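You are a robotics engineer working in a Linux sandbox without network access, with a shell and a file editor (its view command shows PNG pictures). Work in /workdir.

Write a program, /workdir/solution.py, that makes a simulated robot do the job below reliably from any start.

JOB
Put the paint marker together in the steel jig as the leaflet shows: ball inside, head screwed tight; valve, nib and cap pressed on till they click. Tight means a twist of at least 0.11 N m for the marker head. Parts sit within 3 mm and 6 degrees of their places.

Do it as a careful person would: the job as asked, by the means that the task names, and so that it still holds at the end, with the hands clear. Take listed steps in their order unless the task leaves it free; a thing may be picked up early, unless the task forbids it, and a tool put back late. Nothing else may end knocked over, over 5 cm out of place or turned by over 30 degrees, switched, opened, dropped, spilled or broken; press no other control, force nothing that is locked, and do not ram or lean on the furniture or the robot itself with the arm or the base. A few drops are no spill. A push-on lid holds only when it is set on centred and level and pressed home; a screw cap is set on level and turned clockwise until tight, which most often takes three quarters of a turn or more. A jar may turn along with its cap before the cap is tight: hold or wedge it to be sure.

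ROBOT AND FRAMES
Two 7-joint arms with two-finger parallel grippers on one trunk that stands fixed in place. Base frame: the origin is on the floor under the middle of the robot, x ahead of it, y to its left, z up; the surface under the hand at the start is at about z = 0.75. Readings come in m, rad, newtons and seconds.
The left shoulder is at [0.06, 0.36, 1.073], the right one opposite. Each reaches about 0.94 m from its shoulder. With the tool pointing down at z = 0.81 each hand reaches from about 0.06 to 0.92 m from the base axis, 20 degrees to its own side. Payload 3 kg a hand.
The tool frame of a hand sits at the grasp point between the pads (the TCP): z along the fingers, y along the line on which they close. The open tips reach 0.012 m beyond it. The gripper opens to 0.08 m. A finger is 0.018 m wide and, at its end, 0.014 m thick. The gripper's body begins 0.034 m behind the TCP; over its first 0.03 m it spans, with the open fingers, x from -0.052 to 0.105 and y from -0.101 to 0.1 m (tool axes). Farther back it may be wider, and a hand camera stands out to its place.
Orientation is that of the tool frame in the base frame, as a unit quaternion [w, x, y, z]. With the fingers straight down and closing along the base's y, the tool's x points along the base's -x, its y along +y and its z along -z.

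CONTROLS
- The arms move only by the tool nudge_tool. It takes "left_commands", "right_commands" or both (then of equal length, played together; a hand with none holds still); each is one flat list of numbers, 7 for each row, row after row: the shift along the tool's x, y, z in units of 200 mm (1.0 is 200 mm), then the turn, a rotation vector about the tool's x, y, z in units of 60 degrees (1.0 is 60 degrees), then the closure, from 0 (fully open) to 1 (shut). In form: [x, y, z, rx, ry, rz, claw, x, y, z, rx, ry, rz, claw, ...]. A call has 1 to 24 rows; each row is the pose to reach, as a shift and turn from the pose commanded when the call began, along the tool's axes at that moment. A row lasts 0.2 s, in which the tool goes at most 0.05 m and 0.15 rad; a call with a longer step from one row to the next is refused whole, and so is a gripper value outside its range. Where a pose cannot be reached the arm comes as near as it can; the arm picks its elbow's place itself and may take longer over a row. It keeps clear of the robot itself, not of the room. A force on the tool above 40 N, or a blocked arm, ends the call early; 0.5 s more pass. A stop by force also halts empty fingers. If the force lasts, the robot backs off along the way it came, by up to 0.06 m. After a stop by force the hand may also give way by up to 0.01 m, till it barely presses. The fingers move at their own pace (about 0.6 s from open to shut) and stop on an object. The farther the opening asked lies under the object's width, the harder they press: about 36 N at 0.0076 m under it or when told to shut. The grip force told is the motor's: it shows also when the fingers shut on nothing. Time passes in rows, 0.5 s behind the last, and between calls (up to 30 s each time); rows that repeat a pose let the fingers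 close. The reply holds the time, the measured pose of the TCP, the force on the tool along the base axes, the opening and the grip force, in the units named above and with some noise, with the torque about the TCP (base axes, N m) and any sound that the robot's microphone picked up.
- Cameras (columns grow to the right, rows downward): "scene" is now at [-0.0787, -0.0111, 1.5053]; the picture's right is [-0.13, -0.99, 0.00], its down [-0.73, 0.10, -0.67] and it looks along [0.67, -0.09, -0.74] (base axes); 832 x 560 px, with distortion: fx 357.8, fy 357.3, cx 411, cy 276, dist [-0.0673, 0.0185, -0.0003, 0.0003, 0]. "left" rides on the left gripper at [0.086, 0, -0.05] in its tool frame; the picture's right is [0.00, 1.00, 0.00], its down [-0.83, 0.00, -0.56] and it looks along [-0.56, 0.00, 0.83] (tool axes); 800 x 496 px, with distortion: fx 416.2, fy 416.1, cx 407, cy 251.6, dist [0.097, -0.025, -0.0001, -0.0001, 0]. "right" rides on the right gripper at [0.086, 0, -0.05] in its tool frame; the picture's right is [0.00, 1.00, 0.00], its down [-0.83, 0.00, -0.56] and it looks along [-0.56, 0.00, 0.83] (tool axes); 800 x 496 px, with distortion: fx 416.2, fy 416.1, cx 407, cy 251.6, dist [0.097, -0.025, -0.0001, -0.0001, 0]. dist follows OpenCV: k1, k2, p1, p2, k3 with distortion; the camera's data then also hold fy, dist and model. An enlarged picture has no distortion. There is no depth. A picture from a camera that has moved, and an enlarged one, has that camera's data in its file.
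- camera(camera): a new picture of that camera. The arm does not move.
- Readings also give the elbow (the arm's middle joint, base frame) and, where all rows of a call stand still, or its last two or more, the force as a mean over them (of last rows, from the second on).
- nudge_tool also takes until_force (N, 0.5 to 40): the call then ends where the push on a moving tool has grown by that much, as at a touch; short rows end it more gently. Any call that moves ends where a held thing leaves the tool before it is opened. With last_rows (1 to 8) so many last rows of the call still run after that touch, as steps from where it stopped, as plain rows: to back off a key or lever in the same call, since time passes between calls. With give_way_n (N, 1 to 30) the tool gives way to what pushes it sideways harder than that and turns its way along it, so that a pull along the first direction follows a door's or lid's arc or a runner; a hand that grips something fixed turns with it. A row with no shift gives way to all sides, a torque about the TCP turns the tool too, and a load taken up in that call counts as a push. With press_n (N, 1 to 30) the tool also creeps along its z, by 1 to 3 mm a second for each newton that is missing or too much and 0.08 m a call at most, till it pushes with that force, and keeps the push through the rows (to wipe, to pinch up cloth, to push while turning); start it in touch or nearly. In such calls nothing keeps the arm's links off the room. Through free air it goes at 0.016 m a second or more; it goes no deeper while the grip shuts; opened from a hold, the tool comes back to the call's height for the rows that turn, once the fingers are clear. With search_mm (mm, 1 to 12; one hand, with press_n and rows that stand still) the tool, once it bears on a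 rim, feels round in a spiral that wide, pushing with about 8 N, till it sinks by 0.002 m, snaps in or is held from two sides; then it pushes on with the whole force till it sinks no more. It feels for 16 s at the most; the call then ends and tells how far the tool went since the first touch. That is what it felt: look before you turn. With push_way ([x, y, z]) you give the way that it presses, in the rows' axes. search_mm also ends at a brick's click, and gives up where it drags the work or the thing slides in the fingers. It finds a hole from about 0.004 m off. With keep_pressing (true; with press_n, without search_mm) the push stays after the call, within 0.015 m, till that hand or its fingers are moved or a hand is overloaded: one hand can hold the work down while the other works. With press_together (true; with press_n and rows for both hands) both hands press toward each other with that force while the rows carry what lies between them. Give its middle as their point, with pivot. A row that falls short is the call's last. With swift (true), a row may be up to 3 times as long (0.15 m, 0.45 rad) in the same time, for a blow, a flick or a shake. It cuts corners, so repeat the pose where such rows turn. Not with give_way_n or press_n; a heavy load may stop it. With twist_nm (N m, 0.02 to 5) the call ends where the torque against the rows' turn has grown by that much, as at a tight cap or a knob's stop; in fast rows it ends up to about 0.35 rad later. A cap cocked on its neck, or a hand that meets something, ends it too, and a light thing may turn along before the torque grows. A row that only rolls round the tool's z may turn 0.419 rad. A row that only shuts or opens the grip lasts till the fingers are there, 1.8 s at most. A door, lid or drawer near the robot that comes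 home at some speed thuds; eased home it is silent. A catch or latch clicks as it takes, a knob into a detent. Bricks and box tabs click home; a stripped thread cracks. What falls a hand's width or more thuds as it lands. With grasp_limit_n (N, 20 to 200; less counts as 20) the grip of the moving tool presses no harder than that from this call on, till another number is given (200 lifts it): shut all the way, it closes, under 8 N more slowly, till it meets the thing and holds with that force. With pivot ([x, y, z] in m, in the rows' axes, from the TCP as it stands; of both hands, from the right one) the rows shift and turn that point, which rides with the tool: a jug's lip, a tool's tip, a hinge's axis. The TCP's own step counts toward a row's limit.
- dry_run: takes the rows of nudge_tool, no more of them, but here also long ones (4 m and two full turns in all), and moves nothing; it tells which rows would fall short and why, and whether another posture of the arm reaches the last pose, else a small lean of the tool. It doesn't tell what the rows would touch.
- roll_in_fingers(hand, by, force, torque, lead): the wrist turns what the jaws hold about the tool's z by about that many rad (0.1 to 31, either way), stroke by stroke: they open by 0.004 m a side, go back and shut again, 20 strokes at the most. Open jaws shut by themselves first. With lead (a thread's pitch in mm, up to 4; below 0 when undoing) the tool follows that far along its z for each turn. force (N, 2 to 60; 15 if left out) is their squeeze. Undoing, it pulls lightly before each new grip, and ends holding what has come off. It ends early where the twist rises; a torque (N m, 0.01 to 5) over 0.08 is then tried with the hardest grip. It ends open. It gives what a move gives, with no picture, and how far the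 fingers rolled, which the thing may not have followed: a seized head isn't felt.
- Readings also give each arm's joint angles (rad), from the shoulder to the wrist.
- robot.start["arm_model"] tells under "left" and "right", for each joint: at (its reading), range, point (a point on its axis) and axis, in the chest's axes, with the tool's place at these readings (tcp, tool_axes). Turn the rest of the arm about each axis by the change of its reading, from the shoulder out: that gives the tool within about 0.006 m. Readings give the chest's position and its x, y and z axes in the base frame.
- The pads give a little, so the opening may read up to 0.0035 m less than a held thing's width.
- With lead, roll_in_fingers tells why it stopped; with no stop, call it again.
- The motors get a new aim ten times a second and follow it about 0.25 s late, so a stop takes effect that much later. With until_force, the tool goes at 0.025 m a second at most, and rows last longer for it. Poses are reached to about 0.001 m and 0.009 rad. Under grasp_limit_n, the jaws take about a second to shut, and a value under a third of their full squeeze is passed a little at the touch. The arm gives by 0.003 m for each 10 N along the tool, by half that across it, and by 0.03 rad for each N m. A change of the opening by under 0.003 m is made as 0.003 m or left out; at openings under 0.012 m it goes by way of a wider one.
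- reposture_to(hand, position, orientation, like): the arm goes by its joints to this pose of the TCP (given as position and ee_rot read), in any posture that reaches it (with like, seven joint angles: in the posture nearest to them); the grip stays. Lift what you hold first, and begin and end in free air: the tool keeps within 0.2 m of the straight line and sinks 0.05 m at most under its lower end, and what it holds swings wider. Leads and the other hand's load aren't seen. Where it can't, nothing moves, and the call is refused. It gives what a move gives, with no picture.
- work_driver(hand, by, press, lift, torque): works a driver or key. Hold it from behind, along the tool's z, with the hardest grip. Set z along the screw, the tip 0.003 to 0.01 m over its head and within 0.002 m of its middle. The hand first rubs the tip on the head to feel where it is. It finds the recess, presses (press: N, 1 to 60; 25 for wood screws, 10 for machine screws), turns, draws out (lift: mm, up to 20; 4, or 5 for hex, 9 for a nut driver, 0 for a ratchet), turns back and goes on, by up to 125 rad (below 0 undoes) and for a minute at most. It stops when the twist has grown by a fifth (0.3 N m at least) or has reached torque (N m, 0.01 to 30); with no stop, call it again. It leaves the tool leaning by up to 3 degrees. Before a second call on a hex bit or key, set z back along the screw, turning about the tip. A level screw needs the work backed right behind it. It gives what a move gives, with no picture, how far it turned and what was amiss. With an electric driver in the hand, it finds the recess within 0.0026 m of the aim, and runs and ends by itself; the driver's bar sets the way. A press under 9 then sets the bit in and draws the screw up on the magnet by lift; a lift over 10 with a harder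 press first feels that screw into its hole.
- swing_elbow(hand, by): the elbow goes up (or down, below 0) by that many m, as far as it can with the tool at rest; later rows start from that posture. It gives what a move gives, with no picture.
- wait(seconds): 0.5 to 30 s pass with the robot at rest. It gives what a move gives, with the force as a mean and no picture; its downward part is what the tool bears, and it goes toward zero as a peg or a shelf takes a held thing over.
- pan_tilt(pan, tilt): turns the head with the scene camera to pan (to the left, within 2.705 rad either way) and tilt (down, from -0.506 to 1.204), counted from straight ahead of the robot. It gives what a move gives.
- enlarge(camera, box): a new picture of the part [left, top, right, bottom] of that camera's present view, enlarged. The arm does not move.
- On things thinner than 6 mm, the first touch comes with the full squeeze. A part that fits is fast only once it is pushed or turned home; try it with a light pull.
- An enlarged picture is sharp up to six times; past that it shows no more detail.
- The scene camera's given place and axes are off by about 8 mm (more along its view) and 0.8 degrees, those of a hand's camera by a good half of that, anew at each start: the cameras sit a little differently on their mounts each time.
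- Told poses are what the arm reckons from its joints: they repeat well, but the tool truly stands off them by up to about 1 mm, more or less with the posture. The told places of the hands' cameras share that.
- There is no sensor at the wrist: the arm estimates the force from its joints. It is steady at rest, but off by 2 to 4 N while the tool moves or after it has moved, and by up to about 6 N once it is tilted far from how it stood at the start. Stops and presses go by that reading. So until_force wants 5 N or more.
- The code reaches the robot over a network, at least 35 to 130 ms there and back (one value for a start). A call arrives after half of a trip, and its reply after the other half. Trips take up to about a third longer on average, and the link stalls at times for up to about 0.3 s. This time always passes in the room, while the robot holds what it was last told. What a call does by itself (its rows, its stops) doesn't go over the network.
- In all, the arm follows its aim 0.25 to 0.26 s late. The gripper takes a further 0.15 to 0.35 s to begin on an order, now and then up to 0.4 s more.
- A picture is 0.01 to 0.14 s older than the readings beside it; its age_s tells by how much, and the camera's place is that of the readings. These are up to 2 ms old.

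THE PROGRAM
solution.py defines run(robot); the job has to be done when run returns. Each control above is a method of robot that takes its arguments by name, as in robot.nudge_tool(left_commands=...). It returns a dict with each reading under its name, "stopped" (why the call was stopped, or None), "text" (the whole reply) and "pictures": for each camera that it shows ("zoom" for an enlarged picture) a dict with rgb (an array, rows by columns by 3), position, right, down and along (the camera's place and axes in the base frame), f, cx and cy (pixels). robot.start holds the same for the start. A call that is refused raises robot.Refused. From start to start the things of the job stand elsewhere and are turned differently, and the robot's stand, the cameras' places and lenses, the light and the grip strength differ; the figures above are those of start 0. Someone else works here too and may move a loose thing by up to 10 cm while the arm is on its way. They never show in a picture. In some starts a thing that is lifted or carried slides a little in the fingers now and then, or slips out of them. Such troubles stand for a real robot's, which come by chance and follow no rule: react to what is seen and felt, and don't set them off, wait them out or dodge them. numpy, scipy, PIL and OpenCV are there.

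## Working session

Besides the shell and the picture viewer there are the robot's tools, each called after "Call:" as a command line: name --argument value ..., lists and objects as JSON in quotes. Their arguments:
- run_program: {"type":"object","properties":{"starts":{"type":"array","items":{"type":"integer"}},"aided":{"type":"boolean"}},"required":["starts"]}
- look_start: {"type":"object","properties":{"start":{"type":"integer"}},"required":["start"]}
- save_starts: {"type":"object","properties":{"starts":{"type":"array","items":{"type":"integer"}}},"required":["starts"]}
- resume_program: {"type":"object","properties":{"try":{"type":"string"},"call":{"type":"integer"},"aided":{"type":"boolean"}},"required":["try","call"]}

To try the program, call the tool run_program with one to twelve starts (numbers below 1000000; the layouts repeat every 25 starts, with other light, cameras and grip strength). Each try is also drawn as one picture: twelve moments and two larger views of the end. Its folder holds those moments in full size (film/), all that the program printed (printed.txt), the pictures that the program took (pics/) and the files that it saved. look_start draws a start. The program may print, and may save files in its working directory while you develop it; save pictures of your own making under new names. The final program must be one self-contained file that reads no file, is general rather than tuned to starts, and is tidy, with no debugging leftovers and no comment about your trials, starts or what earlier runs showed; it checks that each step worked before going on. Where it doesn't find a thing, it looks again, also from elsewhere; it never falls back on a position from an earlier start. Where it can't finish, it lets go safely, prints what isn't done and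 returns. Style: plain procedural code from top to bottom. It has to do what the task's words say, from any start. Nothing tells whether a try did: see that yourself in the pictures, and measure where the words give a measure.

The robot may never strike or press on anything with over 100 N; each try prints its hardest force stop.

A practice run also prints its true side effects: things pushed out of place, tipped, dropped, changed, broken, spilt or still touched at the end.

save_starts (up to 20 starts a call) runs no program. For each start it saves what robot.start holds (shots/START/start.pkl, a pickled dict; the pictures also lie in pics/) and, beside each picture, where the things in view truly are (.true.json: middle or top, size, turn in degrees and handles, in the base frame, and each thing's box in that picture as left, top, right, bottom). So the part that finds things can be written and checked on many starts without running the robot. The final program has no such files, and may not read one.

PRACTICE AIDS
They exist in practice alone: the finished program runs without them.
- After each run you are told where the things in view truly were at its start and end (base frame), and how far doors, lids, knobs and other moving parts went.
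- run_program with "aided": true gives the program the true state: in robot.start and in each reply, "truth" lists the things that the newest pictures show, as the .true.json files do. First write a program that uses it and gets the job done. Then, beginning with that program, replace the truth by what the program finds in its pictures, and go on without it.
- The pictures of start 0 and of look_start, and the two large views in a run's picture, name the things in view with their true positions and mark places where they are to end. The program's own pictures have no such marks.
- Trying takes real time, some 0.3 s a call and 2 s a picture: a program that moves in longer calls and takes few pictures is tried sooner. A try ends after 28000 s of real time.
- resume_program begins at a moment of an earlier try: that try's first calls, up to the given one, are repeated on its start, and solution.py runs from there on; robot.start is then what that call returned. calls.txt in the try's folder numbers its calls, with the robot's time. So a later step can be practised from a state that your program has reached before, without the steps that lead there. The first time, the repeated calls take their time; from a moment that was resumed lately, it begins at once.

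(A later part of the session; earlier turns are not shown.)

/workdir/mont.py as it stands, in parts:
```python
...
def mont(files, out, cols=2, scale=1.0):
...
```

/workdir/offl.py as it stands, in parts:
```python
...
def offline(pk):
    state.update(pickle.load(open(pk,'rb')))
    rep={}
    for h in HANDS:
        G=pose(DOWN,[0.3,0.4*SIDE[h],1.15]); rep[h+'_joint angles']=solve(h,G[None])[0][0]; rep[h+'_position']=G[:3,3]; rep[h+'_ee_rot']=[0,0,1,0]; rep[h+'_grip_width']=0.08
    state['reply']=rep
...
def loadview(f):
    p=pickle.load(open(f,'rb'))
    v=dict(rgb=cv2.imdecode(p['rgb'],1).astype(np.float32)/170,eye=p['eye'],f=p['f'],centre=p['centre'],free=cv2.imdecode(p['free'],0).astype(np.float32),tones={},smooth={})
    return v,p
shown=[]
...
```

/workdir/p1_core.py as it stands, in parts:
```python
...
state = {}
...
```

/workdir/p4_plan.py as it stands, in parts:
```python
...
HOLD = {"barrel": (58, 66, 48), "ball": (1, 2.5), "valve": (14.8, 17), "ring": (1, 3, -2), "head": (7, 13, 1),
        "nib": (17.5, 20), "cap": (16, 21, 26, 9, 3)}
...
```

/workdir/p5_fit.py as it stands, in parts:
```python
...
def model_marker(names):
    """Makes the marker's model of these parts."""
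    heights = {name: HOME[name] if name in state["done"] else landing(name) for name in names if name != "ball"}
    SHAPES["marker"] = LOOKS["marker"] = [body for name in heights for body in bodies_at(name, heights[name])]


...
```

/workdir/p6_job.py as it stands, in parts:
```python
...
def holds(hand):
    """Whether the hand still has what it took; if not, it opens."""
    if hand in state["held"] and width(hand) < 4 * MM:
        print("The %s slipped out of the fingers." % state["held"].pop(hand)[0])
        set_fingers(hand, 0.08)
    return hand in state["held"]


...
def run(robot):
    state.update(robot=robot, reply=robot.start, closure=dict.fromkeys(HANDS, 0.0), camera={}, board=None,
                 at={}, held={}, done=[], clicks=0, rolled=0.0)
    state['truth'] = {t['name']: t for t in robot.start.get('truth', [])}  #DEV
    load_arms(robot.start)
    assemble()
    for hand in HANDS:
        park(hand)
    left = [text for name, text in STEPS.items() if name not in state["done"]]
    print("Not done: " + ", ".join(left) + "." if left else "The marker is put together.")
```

Call:
run_program --starts '[37,38,39,40,41,42,44,45,46,48,49,30]' --aided true

```text
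start 37: the program ran to its end; ended at 928 s after 641 calls; force stops 0; side effects: none; picture: runs/025_start37/film.png
truly, at the start (base frame, m): steel jig middle [0.624, -0.184, 0.776], turned -113.0 degrees; marker barrel middle [0.73, -0.13, 0.807], turned 149.0 degrees; mixing ball middle [0.646, -0.095, 0.764], turned -116.0 degrees; yellow flow ring middle [0.491, -0.08, 0.762], turned -49.0 degrees; marker valve middle [0.762, -0.08, 0.773], turned -180.0 degrees; marker head middle [0.641, -0.021, 0.774], turned 25.0 degrees; marker nib middle [0.525, -0.165, 0.765], turned 157.0 degrees; marker cap middle [0.355, -0.045, 0.765], turned -157.0 degrees; purple tape roll middle [0.468, -0.361, 0.772], turned 0.0 degrees; paint marker leaflet middle [0.65, -0.498, 0.883], turned -180.0 degrees; paint marker board middle [0.63, -0.1, 0.761], turned -180.0 degrees
truly, at the end (base frame, m): steel jig middle [0.624, -0.184, 0.776], turned -114.0 degrees; marker barrel middle [0.625, -0.184, 0.819], turned -113.0 degrees; mixing ball middle [0.623, -0.184, 0.78], turned -24.0 degrees; yellow flow ring middle [0.625, -0.184, 0.876], turned 13.0 degrees; marker valve middle [0.625, -0.184, 0.87], turned 69.0 degrees; marker head middle [0.625, -0.184, 0.879], turned 3.0 degrees; marker nib middle [0.625, -0.184, 0.905], turned 2.0 degrees; marker cap middle [0.625, -0.184, 0.909], turned -114.0 degrees; purple tape roll middle [0.468, -0.361, 0.772], turned 0.0 degrees

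start 38: the program ran to its end; ended at 982 s after 797 calls; force stops 0; side effects: none; picture: runs/025_start38/film.png
truly, at the start (base frame, m): steel jig middle [0.637, -0.009, 0.776], turned -168.0 degrees; marker barrel middle [0.618, 0.126, 0.807], turned -72.0 degrees; mixing ball middle [0.546, -0.025, 0.764], turned 175.0 degrees; yellow flow ring middle [0.505, 0.052, 0.762], turned -52.0 degrees; marker valve middle [0.777, 0.088, 0.772], turned -14.0 degrees; marker head middle [0.783, 0.036, 0.774], turned -45.0 degrees; marker nib middle [0.682, 0.082, 0.765], turned -103.0 degrees; marker cap middle [0.499, 0.107, 0.772], turned 33.0 degrees; paint marker leaflet middle [0.651, -0.351, 0.883], turned 179.0 degrees; purple tape roll middle [0.468, -0.211, 0.772], turned 0.0 degrees; paint marker board middle [0.63, 0.05, 0.761], turned 180.0 degrees
truly, at the end (base frame, m): steel jig middle [0.637, -0.009, 0.776], turned -168.0 degrees; marker barrel middle [0.637, -0.009, 0.819], turned -168.0 degrees; mixing ball middle [0.638, -0.011, 0.78], turned -146.0 degrees; yellow flow ring middle [0.637, -0.009, 0.876], turned -16.0 degrees; marker valve middle [0.637, -0.009, 0.87], turned -151.0 degrees; marker head middle [1.11, 0.313, 0.766], turned 41.0 degrees; marker nib middle [0.681, 0.082, 0.766], turned -177.0 degrees; marker cap middle [0.5, 0.108, 0.773], turned 71.0 degrees

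start 39: the program ran to its end; ended at 1002 s after 634 calls; force stops 0; side effects: none; picture: runs/025_start39/film.png
truly, at the start (base frame, m): steel jig middle [0.68, 0.01, 0.776], turned -180.0 degrees; marker barrel middle [0.777, 0.047, 0.807], turned -172.0 degrees; mixing ball middle [0.707, 0.104, 0.764], turned 29.0 degrees; yellow flow ring middle [0.633, 0.135, 0.762], turned -37.0 degrees; marker valve middle [0.809, 0.113, 0.771], turned -67.0 degrees; marker head middle [0.583, 0.014, 0.774], turned -129.0 degrees; marker nib middle [0.739, 0.161, 0.758], turned 105.0 degrees; marker cap middle [0.552, 0.104, 0.772], turned 155.0 degrees; purple tape roll middle [0.518, -0.211, 0.772], turned 0.0 degrees; paint marker leaflet middle [0.7, -0.348, 0.883], turned -180.0 degrees; paint marker board middle [0.68, 0.05, 0.761], turned -180.0 degrees
truly, at the end (base frame, m): steel jig middle [0.681, 0.01, 0.776], turned 180.0 degrees; marker barrel middle [0.681, 0.009, 0.819], turned 179.0 degrees; mixing ball middle [0.684, 0.007, 0.78], turned -22.0 degrees; yellow flow ring middle [0.681, 0.01, 0.876], turned 145.0 degrees; marker valve middle [0.681, 0.009, 0.87], turned -85.0 degrees; marker head middle [0.681, 0.009, 0.879], turned -30.0 degrees; marker nib middle [0.681, 0.009, 0.905], turned 3.0 degrees; marker cap middle [0.681, 0.009, 0.909], turned 47.0 degrees

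start 40: the program ran to its end; ended at 1157 s after 706 calls; force stops 0; side effects: none; picture: runs/025_start40/film.png
truly, at the start (base frame, m): steel jig middle [0.608, 0.026, 0.776], turned 22.0 degrees; marker barrel middle [0.741, 0.02, 0.807], turned -135.0 degrees; mixing ball middle [0.565, 0.139, 0.772], turned 170.0 degrees; yellow flow ring middle [0.764, 0.144, 0.762], turned 7.0 degrees; marker valve middle [0.519, 0.045, 0.771], turned -88.0 degrees; marker head middle [0.498, 0.176, 0.774], turned 83.0 degrees; marker nib middle [0.692, 0.117, 0.765], turned 87.0 degrees; marker cap middle [0.462, 0.117, 0.77], turned 180.0 degrees; paint marker leaflet middle [0.65, -0.298, 0.883], turned -180.0 degrees; purple tape roll middle [0.468, -0.161, 0.772], turned 0.0 degrees; paint marker board middle [0.63, 0.1, 0.761], turned 180.0 degrees
truly, at the end (base frame, m): steel jig middle [0.608, 0.026, 0.776], turned 22.0 degrees; marker barrel middle [0.608, 0.026, 0.819], turned -158.0 degrees; mixing ball middle [0.605, 0.028, 0.78], turned 124.0 degrees; yellow flow ring middle [0.608, 0.026, 0.876], turned -108.0 degrees; marker head middle [0.608, 0.026, 0.879], turned -24.0 degrees; marker nib middle [0.696, -0.004, 0.758], turned 68.0 degrees; marker cap middle [0.462, 0.121, 0.769], turned 134.0 degrees

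start 41: the program ran to its end; ended at 894 s after 599 calls; force stops 0; side effects: none; picture: runs/025_start41/film.png
truly, at the start (base frame, m): steel jig middle [0.764, 0.022, 0.776], turned -164.0 degrees; marker barrel middle [0.646, 0.258, 0.764], turned -167.0 degrees; mixing ball middle [0.717, 0.184, 0.764], turned 51.0 degrees; yellow flow ring middle [0.608, 0.021, 0.762], turned 150.0 degrees; marker valve middle [0.705, 0.108, 0.771], turned 63.0 degrees; marker head middle [0.512, 0.202, 0.766], turned -6.0 degrees; marker nib middle [0.634, 0.083, 0.765], turned 69.0 degrees; marker cap middle [0.79, 0.118, 0.773], turned -143.0 degrees; paint marker leaflet middle [0.75, -0.298, 0.883], turned -180.0 degrees; purple tape roll middle [0.568, -0.161, 0.772], turned 0.0 degrees; paint marker board middle [0.73, 0.1, 0.761], turned -180.0 degrees
truly, at the end (base frame, m): steel jig middle [0.764, 0.022, 0.776], turned -164.0 degrees; marker barrel middle [0.764, 0.023, 0.819], turned 17.0 degrees; mixing ball middle [0.763, 0.02, 0.78], turned 141.0 degrees; yellow flow ring middle [0.764, 0.022, 0.876], turned 48.0 degrees; marker valve middle [0.764, 0.023, 0.87], turned 50.0 degrees; marker head middle [0.764, 0.023, 0.879], turned -5.0 degrees; marker nib middle [0.764, 0.023, 0.905], turned -138.0 degrees; marker cap middle [0.79, 0.119, 0.773], turned -143.0 degrees

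start 42: the program ran to its end; ended at 922 s after 618 calls; force stops 0; side effects: none; picture: runs/025_start42/film.png
truly, at the start (base frame, m): steel jig middle [0.702, -0.186, 0.776], turned -174.0 degrees; marker barrel middle [0.794, -0.171, 0.807], turned 10.0 degrees; mixing ball middle [0.684, -0.099, 0.764], turned -46.0 degrees; yellow flow ring middle [0.793, -0.021, 0.762], turned 4.0 degrees; marker valve middle [0.516, -0.156, 0.763], turned -24.0 degrees; marker head middle [0.657, 0.054, 0.766], turned -136.0 degrees; marker nib middle [0.6, -0.14, 0.765], turned 37.0 degrees; marker cap middle [0.474, -0.062, 0.765], turned -171.0 degrees; purple tape roll middle [0.518, -0.361, 0.772], turned 0.0 degrees; paint marker leaflet middle [0.7, -0.498, 0.883], turned -180.0 degrees; paint marker board middle [0.68, -0.1, 0.761], turned -180.0 degrees
truly, at the end (base frame, m): steel jig middle [0.702, -0.186, 0.776], turned -174.0 degrees; marker barrel middle [0.702, -0.186, 0.819], turned 7.0 degrees; mixing ball middle [0.704, -0.188, 0.78], turned -4.0 degrees; yellow flow ring middle [0.702, -0.186, 0.876], turned 35.0 degrees; marker valve middle [0.702, -0.186, 0.87], turned 158.0 degrees; marker head middle [0.702, -0.186, 0.879], turned -90.0 degrees; marker nib middle [0.702, -0.186, 0.905], turned -43.0 degrees; marker cap middle [0.702, -0.186, 0.909], turned 155.0 degrees; purple tape roll middle [0.518, -0.361, 0.772], turned 0.0 degrees

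start 44: the program ran to its end; ended at 814 s after 544 calls; force stops 0; side effects: none; picture: runs/025_start44/film.png
truly, at the start (base frame, m): steel jig middle [0.68, -0.04, 0.776], turned -180.0 degrees; marker barrel middle [0.795, -0.144, 0.773], turned -74.0 degrees; mixing ball middle [0.613, 0.098, 0.756], turned -17.0 degrees; yellow flow ring middle [0.514, 0.063, 0.76], turned -91.0 degrees; marker valve middle [0.771, -0.001, 0.771], turned -72.0 degrees; marker head middle [0.584, -0.063, 0.774], turned -128.0 degrees; marker nib middle [0.692, 0.119, 0.757], turned -106.0 degrees; marker cap middle [0.662, 0.038, 0.773], turned 101.0 degrees; purple tape roll middle [0.518, -0.261, 0.772], turned 0.0 degrees; paint marker leaflet middle [0.7, -0.398, 0.883], turned -180.0 degrees; paint marker board middle [0.68, 0.0, 0.761], turned -180.0 degrees
truly, at the end (base frame, m): steel jig middle [0.68, -0.04, 0.776], turned -180.0 degrees; marker barrel middle [0.795, -0.144, 0.773], turned -74.0 degrees; mixing ball middle [0.613, 0.098, 0.756], turned -17.0 degrees; yellow flow ring middle [0.514, 0.063, 0.76], turned -91.0 degrees; marker valve middle [0.771, -0.001, 0.771], turned -72.0 degrees; marker head middle [0.584, -0.063, 0.774], turned -128.0 degrees; marker nib middle [0.692, 0.119, 0.757], turned -106.0 degrees; marker cap middle [0.662, 0.038, 0.773], turned 101.0 degrees

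start 45: the program ran to its end; ended at 1767 s after 1023 calls; force stops 0; side effects: none; picture: runs/025_start45/film.png
truly, at the start (base frame, m): steel jig middle [0.473, 0.028, 0.776], turned -153.0 degrees; marker barrel middle [0.773, -0.036, 0.807], turned -81.0 degrees; mixing ball middle [0.721, 0.024, 0.764], turned -98.0 degrees; yellow flow ring middle [0.539, 0.135, 0.762], turned 173.0 degrees; marker valve middle [0.662, 0.089, 0.771], turned 1.0 degrees; marker head middle [0.863, 0.2, 0.766], turned 42.0 degrees; marker nib middle [0.698, -0.07, 0.758], turned 92.0 degrees; marker cap middle [0.64, 0.139, 0.772], turned 54.0 degrees; purple tape roll middle [0.468, -0.211, 0.772], turned 0.0 degrees; paint marker leaflet middle [0.65, -0.348, 0.883], turned -180.0 degrees; paint marker board middle [0.63, 0.05, 0.761], turned 180.0 degrees
truly, at the end (base frame, m): steel jig middle [0.471, 0.027, 0.775], turned -154.0 degrees; marker barrel middle [0.531, -0.077, 0.77], turned 22.0 degrees; mixing ball middle [0.54, -0.107, 0.765], turned 1.0 degrees; yellow flow ring middle [0.553, -0.13, 0.766], turned -156.0 degrees; marker valve middle [0.55, -0.124, 0.767], turned -158.0 degrees; marker head middle [0.554, -0.133, 0.766], turned 22.0 degrees; marker nib middle [0.63, -0.114, 0.767], turned -124.0 degrees; marker cap middle [0.643, 0.139, 0.772], turned 54.0 degrees

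start 46: the program ran to its end; ended at 1069 s after 761 calls; force stops 0; side effects: none; picture: runs/025_start46/film.png
truly, at the start (base frame, m): steel jig middle [0.616, -0.119, 0.776], turned 51.0 degrees; marker barrel middle [0.856, -0.181, 0.764], turned -130.0 degrees; mixing ball middle [0.653, -0.013, 0.764], turned -130.0 degrees; yellow flow ring middle [0.61, -0.03, 0.762], turned 15.0 degrees; marker valve middle [0.772, 0.035, 0.771], turned 124.0 degrees; marker head middle [0.501, -0.13, 0.774], turned 59.0 degrees; marker nib middle [0.717, -0.071, 0.765], turned 123.0 degrees; marker cap middle [0.609, 0.032, 0.772], turned 9.0 degrees; paint marker leaflet middle [0.65, -0.448, 0.883], turned -180.0 degrees; purple tape roll middle [0.468, -0.311, 0.772], turned 0.0 degrees; paint marker board middle [0.63, -0.05, 0.761], turned -180.0 degrees
truly, at the end (base frame, m): steel jig middle [0.616, -0.119, 0.776], turned 51.0 degrees; marker barrel middle [0.616, -0.118, 0.819], turned -129.0 degrees; mixing ball middle [0.617, -0.122, 0.78], turned 110.0 degrees; yellow flow ring middle [0.616, -0.118, 0.876], turned 156.0 degrees; marker valve middle [0.616, -0.118, 0.87], turned -80.0 degrees; marker head middle [0.453, -0.255, 0.766], turned -103.0 degrees; marker nib middle [0.717, -0.071, 0.765], turned 123.0 degrees; marker cap middle [0.609, 0.032, 0.772], turned 9.0 degrees; purple tape roll middle [0.468, -0.311, 0.772], turned 0.0 degrees

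start 48: the program ran to its end; ended at 1085 s after 712 calls; force stops 0; side effects: none; picture: runs/025_start48/film.png
truly, at the start (base frame, m): steel jig middle [0.649, -0.07, 0.776], turned 107.0 degrees; marker barrel middle [0.757, -0.046, 0.807], turned 10.0 degrees; mixing ball middle [0.731, 0.075, 0.764], turned -146.0 degrees; yellow flow ring middle [0.569, 0.098, 0.759], turned -124.0 degrees; marker valve middle [0.68, 0.101, 0.763], turned -151.0 degrees; marker head middle [0.558, -0.108, 0.767], turned -21.0 degrees; marker nib middle [0.625, 0.025, 0.765], turned 93.0 degrees; marker cap middle [0.505, 0.058, 0.773], turned 60.0 degrees; purple tape roll middle [0.468, -0.261, 0.772], turned 0.0 degrees; paint marker leaflet middle [0.65, -0.398, 0.883], turned -180.0 degrees; paint marker board middle [0.63, 0.0, 0.761], turned 180.0 degrees
truly, at the end (base frame, m): steel jig middle [0.65, -0.071, 0.776], turned 107.0 degrees; marker barrel middle [0.65, -0.071, 0.819], turned -75.0 degrees; mixing ball middle [0.653, -0.072, 0.78], turned -140.0 degrees; yellow flow ring middle [0.65, -0.071, 0.876], turned 154.0 degrees; marker valve middle [0.65, -0.071, 0.87], turned -165.0 degrees; marker head middle [0.65, -0.071, 0.879], turned 150.0 degrees; marker nib middle [0.65, -0.071, 0.905], turned 60.0 degrees; marker cap middle [0.65, -0.071, 0.909], turned -80.0 degrees; purple tape roll middle [0.468, -0.261, 0.772], turned 0.0 degrees

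start 49: the program ran to its end; ended at 1005 s after 672 calls; force stops 0; side effects: none; picture: runs/025_start49/film.png
truly, at the start (base frame, m): steel jig middle [0.66, -0.202, 0.774], turned 93.0 degrees; marker barrel middle [0.789, -0.134, 0.807], turned -121.0 degrees; mixing ball middle [0.705, -0.073, 0.764], turned 144.0 degrees; yellow flow ring middle [0.58, -0.076, 0.762], turned 84.0 degrees; marker valve middle [0.794, -0.05, 0.771], turned 50.0 degrees; marker head middle [0.574, -0.133, 0.774], turned -144.0 degrees; marker nib middle [0.83, -0.203, 0.762], turned -146.0 degrees; marker cap middle [0.658, -0.013, 0.772], turned 25.0 degrees; purple tape roll middle [0.518, -0.361, 0.772], turned 0.0 degrees; paint marker board middle [0.68, -0.1, 0.761], turned -180.0 degrees; paint marker leaflet middle [0.7, -0.498, 0.883], turned -180.0 degrees
truly, at the end (base frame, m): steel jig middle [0.662, -0.204, 0.774], turned 91.0 degrees; marker barrel middle [0.662, -0.21, 0.817], turned 92.0 degrees; mixing ball middle [0.659, -0.208, 0.778], turned 145.0 degrees; yellow flow ring middle [0.662, -0.218, 0.873], turned 44.0 degrees; marker valve middle [0.662, -0.217, 0.867], turned 21.0 degrees; marker head middle [0.662, -0.218, 0.877], turned -28.0 degrees; marker cap middle [0.662, -0.221, 0.906], turned -28.0 degrees; purple tape roll middle [0.518, -0.361, 0.772], turned 0.0 degrees

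start 30: the program ran to its end; ended at 1188 s after 712 calls; force stops 0; side effects: none; picture: runs/025_start30/film.png
truly, at the start (base frame, m): steel jig middle [0.486, 0.033, 0.776], turned 153.0 degrees; marker barrel middle [0.783, -0.073, 0.807], turned -113.0 degrees; mixing ball middle [0.661, -0.013, 0.764], turned -167.0 degrees; yellow flow ring middle [0.654, -0.048, 0.762], turned 62.0 degrees; marker valve middle [0.719, 0.008, 0.771], turned -24.0 degrees; marker head middle [0.605, -0.051, 0.774], turned -164.0 degrees; marker nib middle [0.729, -0.104, 0.762], turned -142.0 degrees; marker cap middle [0.644, 0.102, 0.769], turned 130.0 degrees; paint marker leaflet middle [0.65, -0.398, 0.883], turned -180.0 degrees; purple tape roll middle [0.468, -0.261, 0.772], turned 0.0 degrees; paint marker board middle [0.63, 0.0, 0.761], turned 180.0 degrees
truly, at the end (base frame, m): steel jig middle [0.486, 0.033, 0.776], turned 153.0 degrees; marker barrel middle [0.487, 0.033, 0.819], turned -27.0 degrees; mixing ball middle [0.548, 0.185, 0.756], turned -167.0 degrees; yellow flow ring middle [0.654, -0.048, 0.762], turned 62.0 degrees; marker valve middle [0.719, 0.008, 0.771], turned -24.0 degrees; marker head middle [0.605, -0.051, 0.774], turned -164.0 degrees; marker nib middle [0.729, -0.104, 0.762], turned -142.0 degrees; marker cap middle [0.644, 0.102, 0.769], turned 130.0 degrees; purple tape roll middle [0.468, -0.261, 0.772], turned 0.0 degrees
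```

```bash
cd /workdir; python3 dg.py 025 | sed 's/STOP\[ in row \([0-9]*\) (\([lr]\)[a-z]* hand): the held thing left the tool; the commanded p[a-z]*\]/LEFT\1\2/g; s/ out of the fingers.//g; s/Not done: \([a-z]*\).*/NOTDONE \1/; s/The marker is put together./DONE/'
```

```text
start30 L5: J[0.11,-0.38,0.02] ok@52 |barrelR NOTE neck -0.06 ok@131 |ballL down |ballR |ballL down |ballR |ballL down !cap1(1,-2,1 74/105) |ballR |ballL down |ballR |ballL down |ballR |ballL down |ballR |ballL down !cap1(1,-1,1 74/105) |ballR |ballL down |ballR |ballL down |ballR |ballL down NOTDONE ball
start37 L12: J[-0.47,0.6,,0.3,] ok@42 |barrelR NOTE neck -0.10 ok@126 |ballL <thud> NOTE neck 1.13 ok@190 |valveR |valveR |valveR |valveL !valve2(0,-4,-2 0/0) |valveR |valveR |valveR <snap> ok@333 |ringR ok@399 |headR ok@487 |nibR <snap> ok@557 |capL <snap> ok@634 DONE
start38 L13: J[0.13,0.17,0.19] ok@77 |barrelL <thud> down The barrel slipped |barrelL NOTE neck -0.03 ok@248 |ballR NOTE neck 1.28 ok@357 |valveL <snap> ok@485 |ringR ok@600 shows121/0.00 shows121/0.01 shows121/0.01 NOTDONE head
start39 L14: J[-0.27,-0.32,0.39] ok@37 |barrelL NOTE neck -0.05 ok@116 |ballL <thud> NOTE neck 0.94 ok@174 |valveL <snap> ok@246 |ringL ok@309 |head~L down |headR down down |headR ok@468 |nib~L down |nibL <snap> ok@553 |capL <snap> ok@625 DONE
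start40 L15: !ball1(2,1,-8 0/1) J[0.53,0.09,0.24] ok@39 |barrelL NOTE neck -0.04 ok@120 |ballR down |ballR NOTE neck 1.26 ok@243 |valveR <snap> ok@316 |ringL ok@379 |headR ok@469 |nibL NOT TAKEN l [704.3 116.7 774. ] F [-0.2 -0.4  1.9] w 0.0 NOTDONE nib
start41 L16: J[-0.2,,0.34,0.12] ok@39 |barrelL NOTE neck -0.01 ok@117 |ballL <thud> NOTE neck 1.41 ok@166 |valveL <snap> ok@236 |ringR ok@308 |headL ok@392 |nibR <snap> ok@462 |capL |capL |capL |capL |capL |capL |capL |capL |capL |capL NOTDONE cap
start42 L17: J[0.65,-0.32,0.28] ok@42 |barrelR NOTE neck -0.03 ok@127 |ballR <thud> NOTE neck 1.07 ok@188 |valveR !valve2(-1,0,2 0/0) <snap> ok@262 |ringR NOT TAKEN r [792.3 -21.1 773.4] F [-0.4 -0.5 -0.4] w 0.0 |ringR ok@370 |headR ok@461 |nibR <snap> ok@528 |capR <snap> ok@609 DONE
start44 L19: J[-0.9,-0.38,0.3,] ok@43 |barrel~R !barrel2(-4,13,0 90/90) |barrel~R |barrel~R |barrel~R |barrel~R !barrel2(-3,12,0 89/90) |barrel~R |barrel~R |barrel~R |barrel~R !barrel2(-4,13,0 90/90) |barrel~R |barrel~R |barrel~R |barrel~R !barrel2(-4,13,0 90/90) |barrel~R |barrel~R |barrel~R |barrel~R !barrel2(-4,13,0 89/90) |barrel~R |barrel~R |barrel~R |barrel~R !barrel2(-4,13,0 90/90) |barrel~R |barrel~R |barrel~R |barrel~R !barrel2(-4,13,-0 89/90) |barrel~R |barrel~R |barrel~R |barrel~R !barrel2(-4,11,1 90/90) |barrel~R |barrel~R |barrel~R |barrelR !barrel1(-3,7,1 89/90) |barrelR NOTDONE barrel
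start45 L20: J[0.18,0.26,0.05] ok@39 |barrelR NOTE neck -0.07 ok@117 |ballR |ballL NOTE neck 1.08 ok@196 |valveR |valveL <snap> ok@288 |ringL ok@351 |headL ok@426 |nibR JAM JAM down <thud> |nibR down !nib1(8,-12,-28 72/74) |nibR !nib2(-2,-1,-2 106/74) |nibL |nibR NOT TAKEN r [ 563.9 -111.1  798.2] F [ 1.4  1.3 -1.9] w 23.8 |nibR down |nibR down |nibR down |nibR down |nibR down |nibR down |nibR down NOTDONE nib
start46 L21: J[-0.39,-0.89,0.16] ok@64 |barrel~R down |barrelL NOTE neck -0.04 ok@190 |ballL NOTE neck 1.35 ok@271 |valveL <snap> ok@364 |ringL ok@448 NOTDONE head
start48 L23: J[-1.36,0.24,0.5,] ok@43 |barrelR NOTE neck -0.07 ok@128 |ballL <thud> NOTE neck 1.47 ok@190 |valveR |valveL NOT TAKEN l [679.2  99.9 776.6] F [-0.1  2.5  0.6] w 0.0 |valveL <snap> ok@315 |ringR ok@382 |head~R down |headL ok@502 |nibR |nib~L down |nibL <snap> ok@629 |capR <snap> ok@704 DONE
start49 L24: J[0.57,-0.64,0.28] ok@91 !nib1(-2,1,-1 107/74) |barrelR NOTE neck -0.00 ok@233 |ballR <thud> NOTE neck 1.10 ok@292 |valveR <snap> ok@368 |ringR ok@435 |headR ok@520 |nibR <snap> ok@593 |capL <snap> shows40/0.56 ok@663 DONE
```

```bash
cd /workdir && lg(){ grep -v '^$' runs/$1/printed.txt | grep -v 'seen .* 1 sup' | cut -c1-190; }; lg 025_start30 | grep -A22 -m1 'ball choose'; echo ======; lg 025_start41 | grep -A8 -m1 'cap choose';  echo ======; lg 025_start38 | grep -A32 -m1 'barrel choose' ; grep -h 'seen head' runs/025_start38/printed.txt runs/025_start46/printed.txt | cut -c1-170
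```

```text
ball choose left (1, 0, 0, 0) 1.38
   board moved [-2.01  2.08]
   seen ball 2 sup 0.45 col 0.86 [0.47 0.48] [661.01 -13.21 764.5 ] ax [0. 0. 1.] err [ 0.01 -0.21  0.5 ] tilt 0/0 gap 0.0
   then (1, 0, 0, 0) 0.98
   gripped l [660.7 -12.9 771.5] F [-1.9  1.2  1.9] w 11.5
   goal [661.01 -13.21 771.5 ] span 13.0
      sight left 0.19 1.00 base [ 0.34 -0.44  1.07] part [0. 0. 0.] 0.0
   watched False
      sight left 0.19 1.00 base [ 0.25 -0.4   0.96] part [0. 0. 0.] 0.0
   set down ball [547.71 181.78 756.5 ] [0. 0. 1.] -28.6
      #175 nudge_tool ["stopped in row 8 (left hand): the force on the tool changed by as much as was asked; the commanded pose now lies on the row's line, as far along as the tool got"]
   down l [547.5 181.9 764.2] F [0.5 1.7 1.4] w 11.5
   goal [547.77 181.88 763.5 ]
ball choose right (1, 0, 0, 0) 0.98
   board moved [-0.18  3.34]
   seen ball 2 sup 0.66 col 0.90 [0.7 0.7] [547.9  182.25 756.5 ] ax [0. 0. 1.] err [0.9  0.25 0.5 ] tilt 0/3 gap 1.2
ball choose left (1, 0, 0, 0) 0.98
   board moved [-0.16  0.24]
   seen ball 2 sup 0.59 col 0.89 [0.64 0.64] [547.46 182.08 756.5 ] ax [0. 0. 1.] err [0.46 0.08 0.5 ] tilt 0/3 gap 0.3
   then (1, 0, 0, 0) 0.98
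   gripped l [547.8 181.9 763.2] F [0.9 1.6 1.5] w 11.5
   goal [547.46 182.08 763.5 ] span 13.0
      sight left 0.19 1.00 base [-0.08 -0.41  0.99] part [0. 0. 0.] 0.0
======
cap choose left (3, 60, 2.5, 0) 4.00
   board moved [-1.62  2.58]
   seen cap 2 sup 0.56 col 0.93 [0.62 0.58 0.27 0.17 0.48 0.58 0.59 0.58 0.62] [789.86 118.95 772.59] ax [ 0.59 -0.81 -0.01] err [-0.14 -0.05 -0.41] tilt 90/90 gap -1.3
cap choose left (9, 60, 2.5, 0) 3.90
   board moved [-0.9   2.83]
   seen cap 2 sup 0.59 col 0.92 [0.63 0.55 0.28 0.63 0.55 0.46 0.55 0.55 0.55] [789.78 119.09 772.52] ax [ 0.59 -0.81 -0.01] err [-0.22  0.09 -0.48] tilt 90/90 gap -1.0
cap choose left (16, 60, 5, 0) 3.34
   board moved [0.57 0.26]
   seen cap 2 sup 0.61 col 0.94 [0.63 0.56 0.27 0.35 0.46 0.55 0.56 0.56 0.63] [789.76 119.42 772.62] ax [ 0.59 -0.81 -0.01] err [-0.24  0.42 -0.38] tilt 90/90 gap -0.8
======
barrel choose left (58, 0, 0, 90) 0.91
   board moved [-1.24 -0.52]
   seen barrel 2 sup 0.38 col 0.85 [0.54 0.37 0.36 0.54] [617.97 125.39 807.56] ax [-0.  0.  1.] err [-0.03 -0.61  0.56] tilt 0/0 gap -0.5
   then (58, 0, 0, 90) 0.51
   gripped l [617.7 125.4 828.5] F [ 0.6 -0.8 -1.4] w 45.4
   goal [617.97 125.39 828.56] span 46.0
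      #112 reposture_to ['heard: thud', 'stopped (left hand): the held thing left the tool; the commanded pose is now the measured one']
   set down barrel [629.46 228.91 799.5 ] [0. 0. 1.] -29.4
The barrel slipped out of the fingers.
      #163 reposture_to ['it found no way there; nothing moved']
barrel choose left (58, -40, -2.5, 90) 1.83
   board moved [0.48 0.23]
   seen barrel 2 sup 0.52 col 0.87 [0.19 0.53 0.12 0.33 0.09 0.12 0.54 0.33 0.33] [676.06 180.68 768.05] ax [ 0.39  0.92 -0.1 ] err [ 0.06 -1.32  0.05] tilt 95/96 gap 0.1
   then (58, -40, -5, 90) 1.72
   gripped l [684.9 203.2 772.7] F [ 0.2  3.3 -1.4] w 45.4
   goal [685.29 203.38 772.96] span 46.0
      sight left 0.66 0.49 base [ 0.18 -0.57  0.12] part [ 0.61 -0.8   0.47] 0.4
   watched True
      sight left 0.72 0.54 base [-0.17 -0.34  0.08] part [ 0.08 -0.17  0.11] 0.5
      sight right 0.66 0.43 base [ 0.43  0.74 -1.19] part [ 0.2   1.08 -0.9 ] 0.6
      fused [-0.48  0.65 -0.09] [ 0.18 -0.78 -0.  ]
      sight left 0.78 0.53 base [ 0.23 -0.22 -0.2 ] part [ 0.44 -0.05  0.09] 0.8
      sight right 0.71 0.43 base [ 0.42  1.39 -1.14] part [-0.38  1.16 -0.25] 0.3
      fused [-0.43  1.08  0.25] [ 0.1  -0.52  0.  ]
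         0.9 -0.9 27.1  F 0 0 0.0
         0.9 0.1 25.8  F -0 -1 0.3
         0.0 -0.1 23.3  F -0 -0 1.0
         0.1 0.0 21.5  F 1 -0 1.3
         -0.1 0.2 19.4  F 0 0 2.0
         0.1 0.2 17.4  F -0 -1 2.5
         0.1 -0.0 15.1  F -0 -0 1.7
         0.1 -0.0 13.2  F -2 0 1.9
         0.4 0.0 11.0  F -2 1 1.9
   seen head 1 sup 0.39 col 0.83 [0.29 0.24 0.39 0.18 0.15 0.19] [781.57  35.54 773.76] ax [-0.65  0.76 -0.01] err [-1.43 -0.46 -0.24] tilt 90/90 gap -6.2
   seen head 1 sup 0.40 col 0.83 [0.3  0.24 0.4  0.19 0.16 0.18 0.4 ] [782.23  34.35 773.77] ax [-0.65  0.76 -0.01] err [-0.77 -1.65 -0.23] tilt 90/90 gap -5.9
   seen head 1 sup 0.06 col 0.00 [0.05 0.06 0.01 0.03 0.04 0.02 0.03] [770.04  50.48 776.37] ax [ 0.45 -0.82 -0.35] err [-339.96 -262.52   10.37] tilt 110/90 gap -5.8
   seen head 1 sup 0.06 col 0.00 [0.03 0.03 0.01 0.03 0.06 0.01 0.06] [779.5   38.05 774.23] ax [-0.6   0.8  -0.08] err [-330.5  -274.95    8.23] tilt 94/90 gap -2.5
   seen head 1 sup 0.07 col -0.00 [0.07 0.02 0.02 0.03 0.03 0.04 0.03] [770.93  53.38 778.81] ax [ 0.23 -0.94  0.25] err [-339.07 -259.62   12.81] tilt 75/90 gap -3.3
   seen head 1 sup 0.06 col -0.00 [0.06 0.01 0.02 0.01 0.04 0.01 0.01] [765.86  51.35 773.89] ax [-0.02  1.    0.01] err [-344.14 -261.65    7.89] tilt 89/90 gap -1.6
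   seen head 1 sup 0.41 col 0.81 [0.41 0.19 0.32 0.16 0.12 0.12] [ 499.64 -128.88  773.83] ax [-0.86  0.51 -0.02] err [-1.36  1.12 -0.17] tilt 91/90 gap -7.9
   seen head 1 sup 0.42 col 0.81 [0.42 0.28 0.31 0.16 0.12 0.12 0.39] [ 499.44 -129.06  773.84] ax [-0.86  0.51 -0.02] err [-1.56  0.94 -0.16] tilt 91/90 gap -8.4
   seen head 1 sup 0.40 col 0.80 [0.4  0.18 0.32 0.17 0.12 0.11 0.38] [ 498.99 -128.14  773.79] ax [-0.86  0.51 -0.01] err [-2.01  1.86 -0.21] tilt 90/90 gap -7.7
   seen head 1 sup 0.12 col 0.00 [0.05 0.   0.03 0.12 0.02 0.01 0.03] [ 495.01 -125.86  774.1 ] ax [-1.   -0.02 -0.06] err [ 42.01 129.14   8.1 ] tilt 93/90 gap -4.8
   seen head 1 sup 0.32 col 0.41 [0.32 0.31 0.1  0.1  0.09 0.29 0.  ] [ 451.57 -260.27  765.8 ] ax [-0.98  0.21 -0.01] err [-1.43 -5.27 -0.2 ] tilt 90/90 gap 5.3
   seen head 1 sup 0.03 col 0.00 [0.03 0.01 0.   0.   0.01 0.01 0.02] [ 508.46 -141.88  771.28] ax [-0.24  0.93  0.28] err [ 55.46 113.12   5.28] tilt 74/90 gap 5.0
   seen head 1 sup 0.42 col 0.70 [0.42 0.31 0.37 0.09 0.21 0.29 0.  ] [ 453.63 -255.34  765.99] ax [-0.97  0.23 -0.04] err [ 0.63 -0.34 -0.01] tilt 92/90 gap 6.8
   seen head 1 sup 0.46 col 0.48 [0.42 0.3  0.13 0.1  0.13 0.1  0.46] [ 452.49 -255.2   765.77] ax [-0.98  0.22 -0.01] err [-0.51 -0.2  -0.23] tilt 90/90 gap -0.4
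   seen head 1 sup 0.45 col 0.44 [0.43 0.31 0.17 0.11 0.14 0.09 0.45] [ 452.49 -255.31  765.77] ax [-0.98  0.22 -0.01] err [-0.51 -0.31 -0.23] tilt 90/90 gap -0.7
   seen head 1 sup 0.43 col 0.71 [0.43 0.32 0.42 0.21 0.1  0.29 0.41] [ 454.07 -253.71  766.05] ax [-0.97  0.23 -0.05] err [1.07 1.29 0.05] tilt 92/90 gap 6.4
   seen head 1 sup 0.46 col 0.45 [0.42 0.31 0.1  0.09 0.1  0.14 0.46] [ 452.16 -253.08  765.78] ax [-0.98  0.22 -0.01] err [-0.84  1.92 -0.22] tilt 90/90 gap -1.6
   seen head 1 sup 0.44 col 0.40 [0.41 0.32 0.09 0.08 0.16 0.1  0.44] [ 452.14 -253.01  765.79] ax [-0.98  0.22 -0.01] err [-0.86  1.99 -0.21] tilt 90/90 gap -2.2
   seen head 1 sup 0.42 col 0.70 [0.42 0.3  0.41 0.09 0.21 0.28 0.4 ] [ 453.99 -254.74  766.  ] ax [-0.97  0.23 -0.04] err [ 0.99  0.26 -0.  ] tilt 92/90 gap 7.1
   seen head 1 sup 0.45 col 0.45 [0.44 0.3  0.21 0.1  0.12 0.12 0.45] [ 452.05 -254.13  765.77] ax [-0.98  0.22 -0.01] err [-0.95  0.87 -0.23] tilt 90/90 gap -1.4
   seen head 1 sup 0.44 col 0.42 [0.43 0.3  0.15 0.08 0.08 0.09 0.44] [ 455.15 -254.31  765.91] ax [-0.97  0.23  0.01] err [ 2.15  0.69 -0.09] tilt 89/90 gap -0.5
   seen head 1 sup 0.42 col 0.71 [0.42 0.34 0.41 0.1  0.22 0.27 0.4 ] [ 454.29 -254.93  766.  ] ax [-0.97  0.23 -0.04] err [ 1.29  0.07 -0.  ] tilt 92/90 gap 6.6
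   seen head 2 sup 0.30 col 0.73 [0.15 0.18 0.09 0.17 0.15 0.16 0.38] [ 452.87 -255.82  765.58] ax [-0.97  0.22 -0.03] err [-0.13 -0.82 -0.42] tilt 91/90 gap -3.6
   seen head 1 sup 0.45 col 0.45 [0.42 0.32 0.19 0.08 0.14 0.09 0.45] [ 452.65 -254.58  765.78] ax [-0.98  0.22 -0.01] err [-0.35  0.42 -0.22] tilt 90/90 gap -1.2
   seen head 1 sup 0.45 col 0.40 [0.43 0.3  0.1  0.09 0.09 0.27 0.45] [ 452.73 -254.63  765.78] ax [-0.98  0.22 -0.01] err [-0.27  0.37 -0.22] tilt 90/90 gap -1.1
   seen head 1 sup 0.42 col 0.71 [0.42 0.31 0.36 0.08 0.21 0.27 0.38] [ 454.43 -254.59  766.01] ax [-0.97  0.23 -0.04] err [1.43 0.41 0.01] tilt 92/90 gap 6.3
   seen head 2 sup 0.31 col 0.74 [0.17 0.15 0.09 0.15 0.16 0.2  0.38] [ 453.03 -256.58  765.3 ] ax [-0.97  0.23 -0.03] err [ 0.03 -1.58 -0.7 ] tilt 91/90 gap -3.9
   seen head 1 sup 0.46 col 0.52 [0.42 0.32 0.2  0.09 0.15 0.17 0.46] [ 451.68 -255.53  765.76] ax [-0.98  0.22 -0.01] err [-1.32 -0.53 -0.24] tilt 90/90 gap -0.5
   seen head 1 sup 0.45 col 0.50 [0.42 0.24 0.1  0.11 0.14 0.21 0.45] [ 451.76 -255.56  765.76] ax [-0.98  0.22 -0.01] err [-1.24 -0.56 -0.24] tilt 90/90 gap -0.4
   seen head 1 sup 0.44 col 0.71 [0.44 0.33 0.41 0.09 0.21 0.29 0.4 ] [ 454.64 -254.44  766.02] ax [-0.97  0.23 -0.04] err [1.64 0.56 0.02] tilt 92/90 gap 6.7
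   seen head 2 sup 0.31 col 0.74 [0.18 0.18 0.1  0.17 0.15 0.17 0.38] [ 452.86 -256.6   765.93] ax [-0.97  0.24 -0.03] err [-0.14 -1.6  -0.07] tilt 91/90 gap -3.3
   seen head 1 sup 0.44 col 0.41 [0.29 0.31 0.08 0.14 0.09 0.09 0.44] [ 452.69 -254.32  765.77] ax [-0.98  0.22 -0.01] err [-0.31  0.68 -0.23] tilt 90/90 gap -1.2
   seen head 1 sup 0.46 col 0.43 [0.27 0.31 0.1  0.09 0.1  0.11 0.46] [ 452.68 -254.4   765.78] ax [-0.98  0.22 -0.01] err [-0.32  0.6  -0.22] tilt 90/90 gap -1.3
   seen head 1 sup 0.42 col 0.71 [0.42 0.31 0.36 0.09 0.21 0.28 0.37] [ 454.36 -254.53  766.03] ax [-0.97  0.23 -0.05] err [1.36 0.47 0.03] tilt 92/90 gap 6.8
   seen head 2 sup 0.28 col 0.73 [0.14 0.18 0.09 0.17 0.1  0.14 0.39] [ 453.02 -256.4   765.8 ] ax [-0.97  0.24 -0.01] err [ 0.02 -1.4  -0.2 ] tilt 90/90 gap -1.1
   seen head 1 sup 0.46 col 0.44 [0.41 0.32 0.08 0.1  0.27 0.1  0.46] [ 453.39 -254.22  765.77] ax [-0.98  0.22 -0.01] err [ 0.39  0.78 -0.23] tilt 90/90 gap -0.9
   seen head 1 sup 0.44 col 0.47 [0.42 0.28 0.1  0.09 0.14 0.1  0.44] [ 453.41 -254.22  765.79] ax [-0.98  0.22 -0.01] err [ 0.41  0.78 -0.21] tilt 90/90 gap -1.0
   seen head 1 sup 0.43 col 0.71 [0.43 0.34 0.38 0.09 0.22 0.29 0.41] [ 454.28 -255.2   766.04] ax [-0.97  0.23 -0.05] err [ 1.28 -0.2   0.04] tilt 92/90 gap 6.9
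   seen head 2 sup 0.29 col 0.73 [0.17 0.15 0.1  0.15 0.17 0.14 0.38] [ 452.87 -256.44  765.86] ax [-0.97  0.23 -0.02] err [-0.13 -1.44 -0.14] tilt 91/90 gap -1.8
   seen head 1 sup 0.44 col 0.44 [0.3  0.29 0.11 0.1  0.1  0.07 0.44] [ 451.85 -254.48  765.77] ax [-0.98  0.22 -0.01] err [-1.15  0.52 -0.23] tilt 90/90 gap -0.9
   seen head 1 sup 0.46 col 0.43 [0.43 0.29 0.12 0.08 0.16 0.1  0.46] [ 451.85 -254.59  765.77] ax [-0.98  0.22 -0.01] err [-1.15  0.41 -0.23] tilt 90/90 gap -1.0
   seen head 1 sup 0.42 col 0.70 [0.42 0.33 0.36 0.09 0.21 0.26 0.39] [ 453.72 -255.36  766.01] ax [-0.97  0.23 -0.04] err [ 0.72 -0.36  0.01] tilt 92/90 gap 6.8
   seen head 2 sup 0.28 col 0.73 [0.18 0.37 0.09 0.18 0.14 0.16 0.38] [ 452.88 -256.38  765.84] ax [-0.97  0.24 -0.02] err [-0.12 -1.38 -0.16] tilt 91/90 gap -1.8
   seen head 1 sup 0.44 col 0.39 [0.32 0.31 0.1  0.08 0.1  0.14 0.44] [ 452.88 -254.14  765.71] ax [-0.97  0.24 -0.  ] err [-0.12  0.86 -0.29] tilt 90/90 gap -2.0
   seen head 1 sup 0.46 col 0.49 [0.44 0.33 0.1  0.11 0.14 0.1  0.46] [ 453.18 -254.38  765.78] ax [-0.98  0.22 -0.01] err [ 0.18  0.62 -0.22] tilt 90/90 gap -1.3
   seen head 1 sup 0.44 col 0.72 [0.44 0.34 0.36 0.09 0.21 0.25 0.41] [ 454.37 -254.44  766.04] ax [-0.97  0.23 -0.05] err [1.37 0.56 0.04] tilt 92/90 gap 6.7
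   seen head 2 sup 0.29 col 0.73 [0.17 0.15 0.11 0.15 0.16 0.16 0.38] [ 452.9  -256.04  765.93] ax [-0.98  0.21 -0.03] err [-0.1  -1.04 -0.07] tilt 91/90 gap -3.2
   seen head 1 sup 0.45 col 0.41 [0.43 0.29 0.09 0.11 0.11 0.11 0.45] [ 452.17 -255.43  765.77] ax [-0.98  0.22 -0.01] err [-0.83 -0.43 -0.23] tilt 90/90 gap -0.7
   seen head 1 sup 0.45 col 0.48 [0.43 0.33 0.15 0.08 0.11 0.12 0.45] [ 452.2  -255.48  765.76] ax [-0.98  0.22 -0.01] err [-0.8  -0.48 -0.24] tilt 90/90 gap -0.6
   seen head 1 sup 0.43 col 0.71 [0.43 0.35 0.37 0.08 0.25 0.29 0.35] [ 453.34 -254.92  766.02] ax [-0.97  0.23 -0.04] err [0.34 0.08 0.02] tilt 92/90 gap 7.1
   seen head 2 sup 0.30 col 0.73 [0.17 0.38 0.09 0.17 0.14 0.14 0.39] [ 452.69 -256.12  765.86] ax [-0.97  0.22 -0.02] err [-0.31 -1.12 -0.14] tilt 91/90 gap -2.4
   seen head 1 sup 0.44 col 0.45 [0.42 0.29 0.07 0.15 0.11 0.11 0.44] [ 451.93 -255.94  765.77] ax [-0.98  0.22 -0.01] err [-1.07 -0.94 -0.23] tilt 90/90 gap 0.2
   seen head 1 sup 0.47 col 0.42 [0.45 0.33 0.08 0.08 0.16 0.09 0.47] [ 451.91 -256.    765.77] ax [-0.98  0.22 -0.01] err [-1.09 -1.   -0.23] tilt 90/90 gap 0.2
   seen head 1 sup 0.43 col 0.71 [0.43 0.32 0.37 0.09 0.22 0.27 0.38] [ 453.54 -255.07  765.99] ax [-0.97  0.23 -0.04] err [ 0.54 -0.07 -0.01] tilt 92/90 gap 6.5
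   seen head 2 sup 0.28 col 0.72 [0.17 0.36 0.1  0.15 0.16 0.16 0.38] [ 452.8  -256.32  765.86] ax [-0.97  0.23 -0.02] err [-0.2  -1.32 -0.14] tilt 91/90 gap -2.2
   seen head 1 sup 0.45 col 0.47 [0.43 0.28 0.09 0.1  0.14 0.23 0.45] [ 453.35 -254.65  765.78] ax [-0.98  0.22 -0.01] err [ 0.35  0.35 -0.22] tilt 90/90 gap -0.9
   seen head 1 sup 0.44 col 0.42 [0.41 0.3  0.08 0.2  0.14 0.1  0.44] [ 453.21 -254.5   765.89] ax [-0.97  0.24  0.01] err [ 0.21  0.5  -0.11] tilt 89/90 gap -0.4
   seen head 1 sup 0.43 col 0.71 [0.43 0.34 0.36 0.09 0.22 0.29 0.39] [ 453.75 -254.76  765.98] ax [-0.97  0.23 -0.04] err [ 0.75  0.24 -0.02] tilt 92/90 gap 6.7
   seen head 2 sup 0.27 col 0.72 [0.14 0.16 0.09 0.19 0.1  0.16 0.39] [ 452.76 -256.45  765.83] ax [-0.97  0.23 -0.02] err [-0.24 -1.45 -0.17] tilt 91/90 gap -1.7
```

```bash
cd /workdir && cat >> offl.py <<'E'
def offline_v(f,done=None):
    import os
    offline(os.path.dirname(f)+'/s0.pkl'); v,p=loadview(f)
    state.update(at=p['at'],held=p['held'],board=p['board'],truth=p.get('truth'))
    state['done']=list(HOLD)[:done or 0]
    if done: model_marker(state['done'])
    return v,p
def show(out='tmp/m.png',cols=2,scale=0.7):
    for i,im in enumerate(shown): cv2.imwrite('tmp/_s%02d.png'%i,im)
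    mont(out,cols,scale,['tmp/_s%02d.png'%i for i in range(len(shown))]); shown.clear()
E
cat mont.py | head -20; ls runs/025_start30 | grep 'd0.*ball_' | head -2;  ls runs/025_start44 | grep 'd0.*barrel' | head -4; ls runs/025_start41 | grep 'd.*cap' | tail -4; grep 'seen cap' runs/025_start41/printed.txt | tail -4 | cut -c1-170; grep -n 'seen nib\|NOT TAKEN' runs/025_start40/printed.txt | tail -9 | cut -c1-170
```

```text
import sys, cv2, numpy as np
def mont(files, out, cols=2, scale=1.0):
    ims=[cv2.imread(f) if isinstance(f,str) else f for f in files]
    ims=[cv2.resize(i,None,fx=scale,fy=scale,interpolation=cv2.INTER_AREA if scale<1 else cv2.INTER_CUBIC) for i in ims]
    h=max(i.shape[0] for i in ims); w=max(i.shape[1] for i in ims)
    rows=(len(ims)+cols-1)//cols
    M=np.zeros((rows*h,cols*w,3),np.uint8)
    for k,i in enumerate(ims):
        M[(k//cols)*h:(k//cols)*h+i.shape[0],(k%cols)*w:(k%cols)*w+i.shape[1]]=i
    cv2.imwrite(out,M)
if __name__=='__main__':
    mont(sys.argv[4:],sys.argv[1],int(sys.argv[2]),float(sys.argv[3]))
d048_ball_left.jpg
d049_ball_left.jpg
d006_barrel.jpg
d016_barrel.jpg
d024_barrel.jpg
d026_barrel.jpg
d130_cap.jpg
d132_cap.jpg
d134_cap.jpg
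d136_cap.jpg
   seen cap 1 sup 0.60 col 0.95 [0.32 0.51 0.5  0.55 0.36 0.3  0.54 0.6  0.6 ] [787.82 119.81 770.64] ax [-0.6   0.8   0.02] err [-2.18  0.81 -2.36] tilt 89/90 gap -11.7
   seen cap 2 sup 0.62 col 0.94 [0.63 0.56 0.28 0.63 0.56 0.47 0.56 0.56 0.56] [789.56 119.3  772.62] ax [ 0.59 -0.81 -0.01] err [-0.44  0.3  -0.38] tilt 90/90 gap -0.7
   seen cap 1 sup 0.59 col 0.95 [0.33 0.51 0.49 0.55 0.39 0.29 0.54 0.59 0.59] [788.12 119.34 770.86] ax [-0.6   0.8   0.01] err [-1.88  0.34 -2.14] tilt 89/90 gap -11.4
   seen cap 2 sup 0.52 col 0.92 [0.63 0.56 0.29 0.63 0.47 0.55 0.56 0.56 0.56] [789.54 118.82 772.58] ax [ 0.59 -0.81 -0.01] err [-0.46 -0.18 -0.42] tilt 90/90 gap -1.5
246:   seen nib 2 sup 0.79 col 0.90 [0.44 0.52 0.81 0.49 0.59 0.36 0.81 0.59 0.59] [697.71  -4.75 757.69] ax [ 0.93 -0.37  0.01] err [ 1.71 -0.75 -0.31] tilt 89/90 gap -0
249:   seen nib 1 sup 0.66 col 0.83 [0.42 0.37 0.48 0.66 0.51 0.53 0.66 0.49 0.49] [696.9   -2.96 757.55] ax [ 0.93 -0.37 -0.  ] err [ 0.9   1.04 -0.45] tilt 90/90 gap 2.
251:   seen nib 2 sup 0.79 col 0.91 [0.45 0.51 0.52 0.81 0.59 0.36 0.81 0.59 0.59] [697.66  -4.47 757.68] ax [ 0.93 -0.37  0.01] err [ 1.66 -0.47 -0.32] tilt 89/90 gap -0
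254:   seen nib 1 sup 0.65 col 0.83 [0.42 0.35 0.49 0.65 0.51 0.53 0.65 0.49 0.49] [696.14  -2.85 758.59] ax [ 0.93 -0.37 -0.01] err [0.14 1.15 0.59] tilt 90/90 gap 2.9
256:   seen nib 2 sup 0.67 col 0.91 [0.45 0.51 0.53 0.81 0.33 0.6  0.82 0.6  0.6 ] [697.82  -4.27 757.53] ax [ 0.93 -0.37  0.  ] err [ 1.82 -0.27 -0.47] tilt 89/90 gap 0.
259:   seen nib 1 sup 0.68 col 0.84 [0.43 0.36 0.49 0.68 0.51 0.35 0.67 0.51 0.51] [695.53  -2.58 758.6 ] ax [ 0.93 -0.37 -0.01] err [-0.47  1.42  0.6 ] tilt 90/90 gap 2.
261:   seen nib 2 sup 0.78 col 0.90 [0.43 0.51 0.81 0.5  0.59 0.35 0.81 0.59 0.59] [697.85  -4.56 757.5 ] ax [ 0.93 -0.37  0.  ] err [ 1.85 -0.56 -0.5 ] tilt 89/90 gap 0.
264:   seen nib 1 sup 0.66 col 0.83 [0.35 0.41 0.44 0.66 0.54 0.36 0.66 0.51 0.51] [696.14  -3.61 757.6 ] ax [ 0.93 -0.37 -0.01] err [ 0.14  0.39 -0.4 ] tilt 90/90 gap 2.
266:   seen nib 2 sup 0.72 col 0.91 [0.43 0.52 0.82 0.53 0.36 0.6  0.82 0.6  0.6 ] [697.69  -4.49 757.6 ] ax [ 0.93 -0.37  0.01] err [ 1.69 -0.49 -0.4 ] tilt 89/90 gap -0
```

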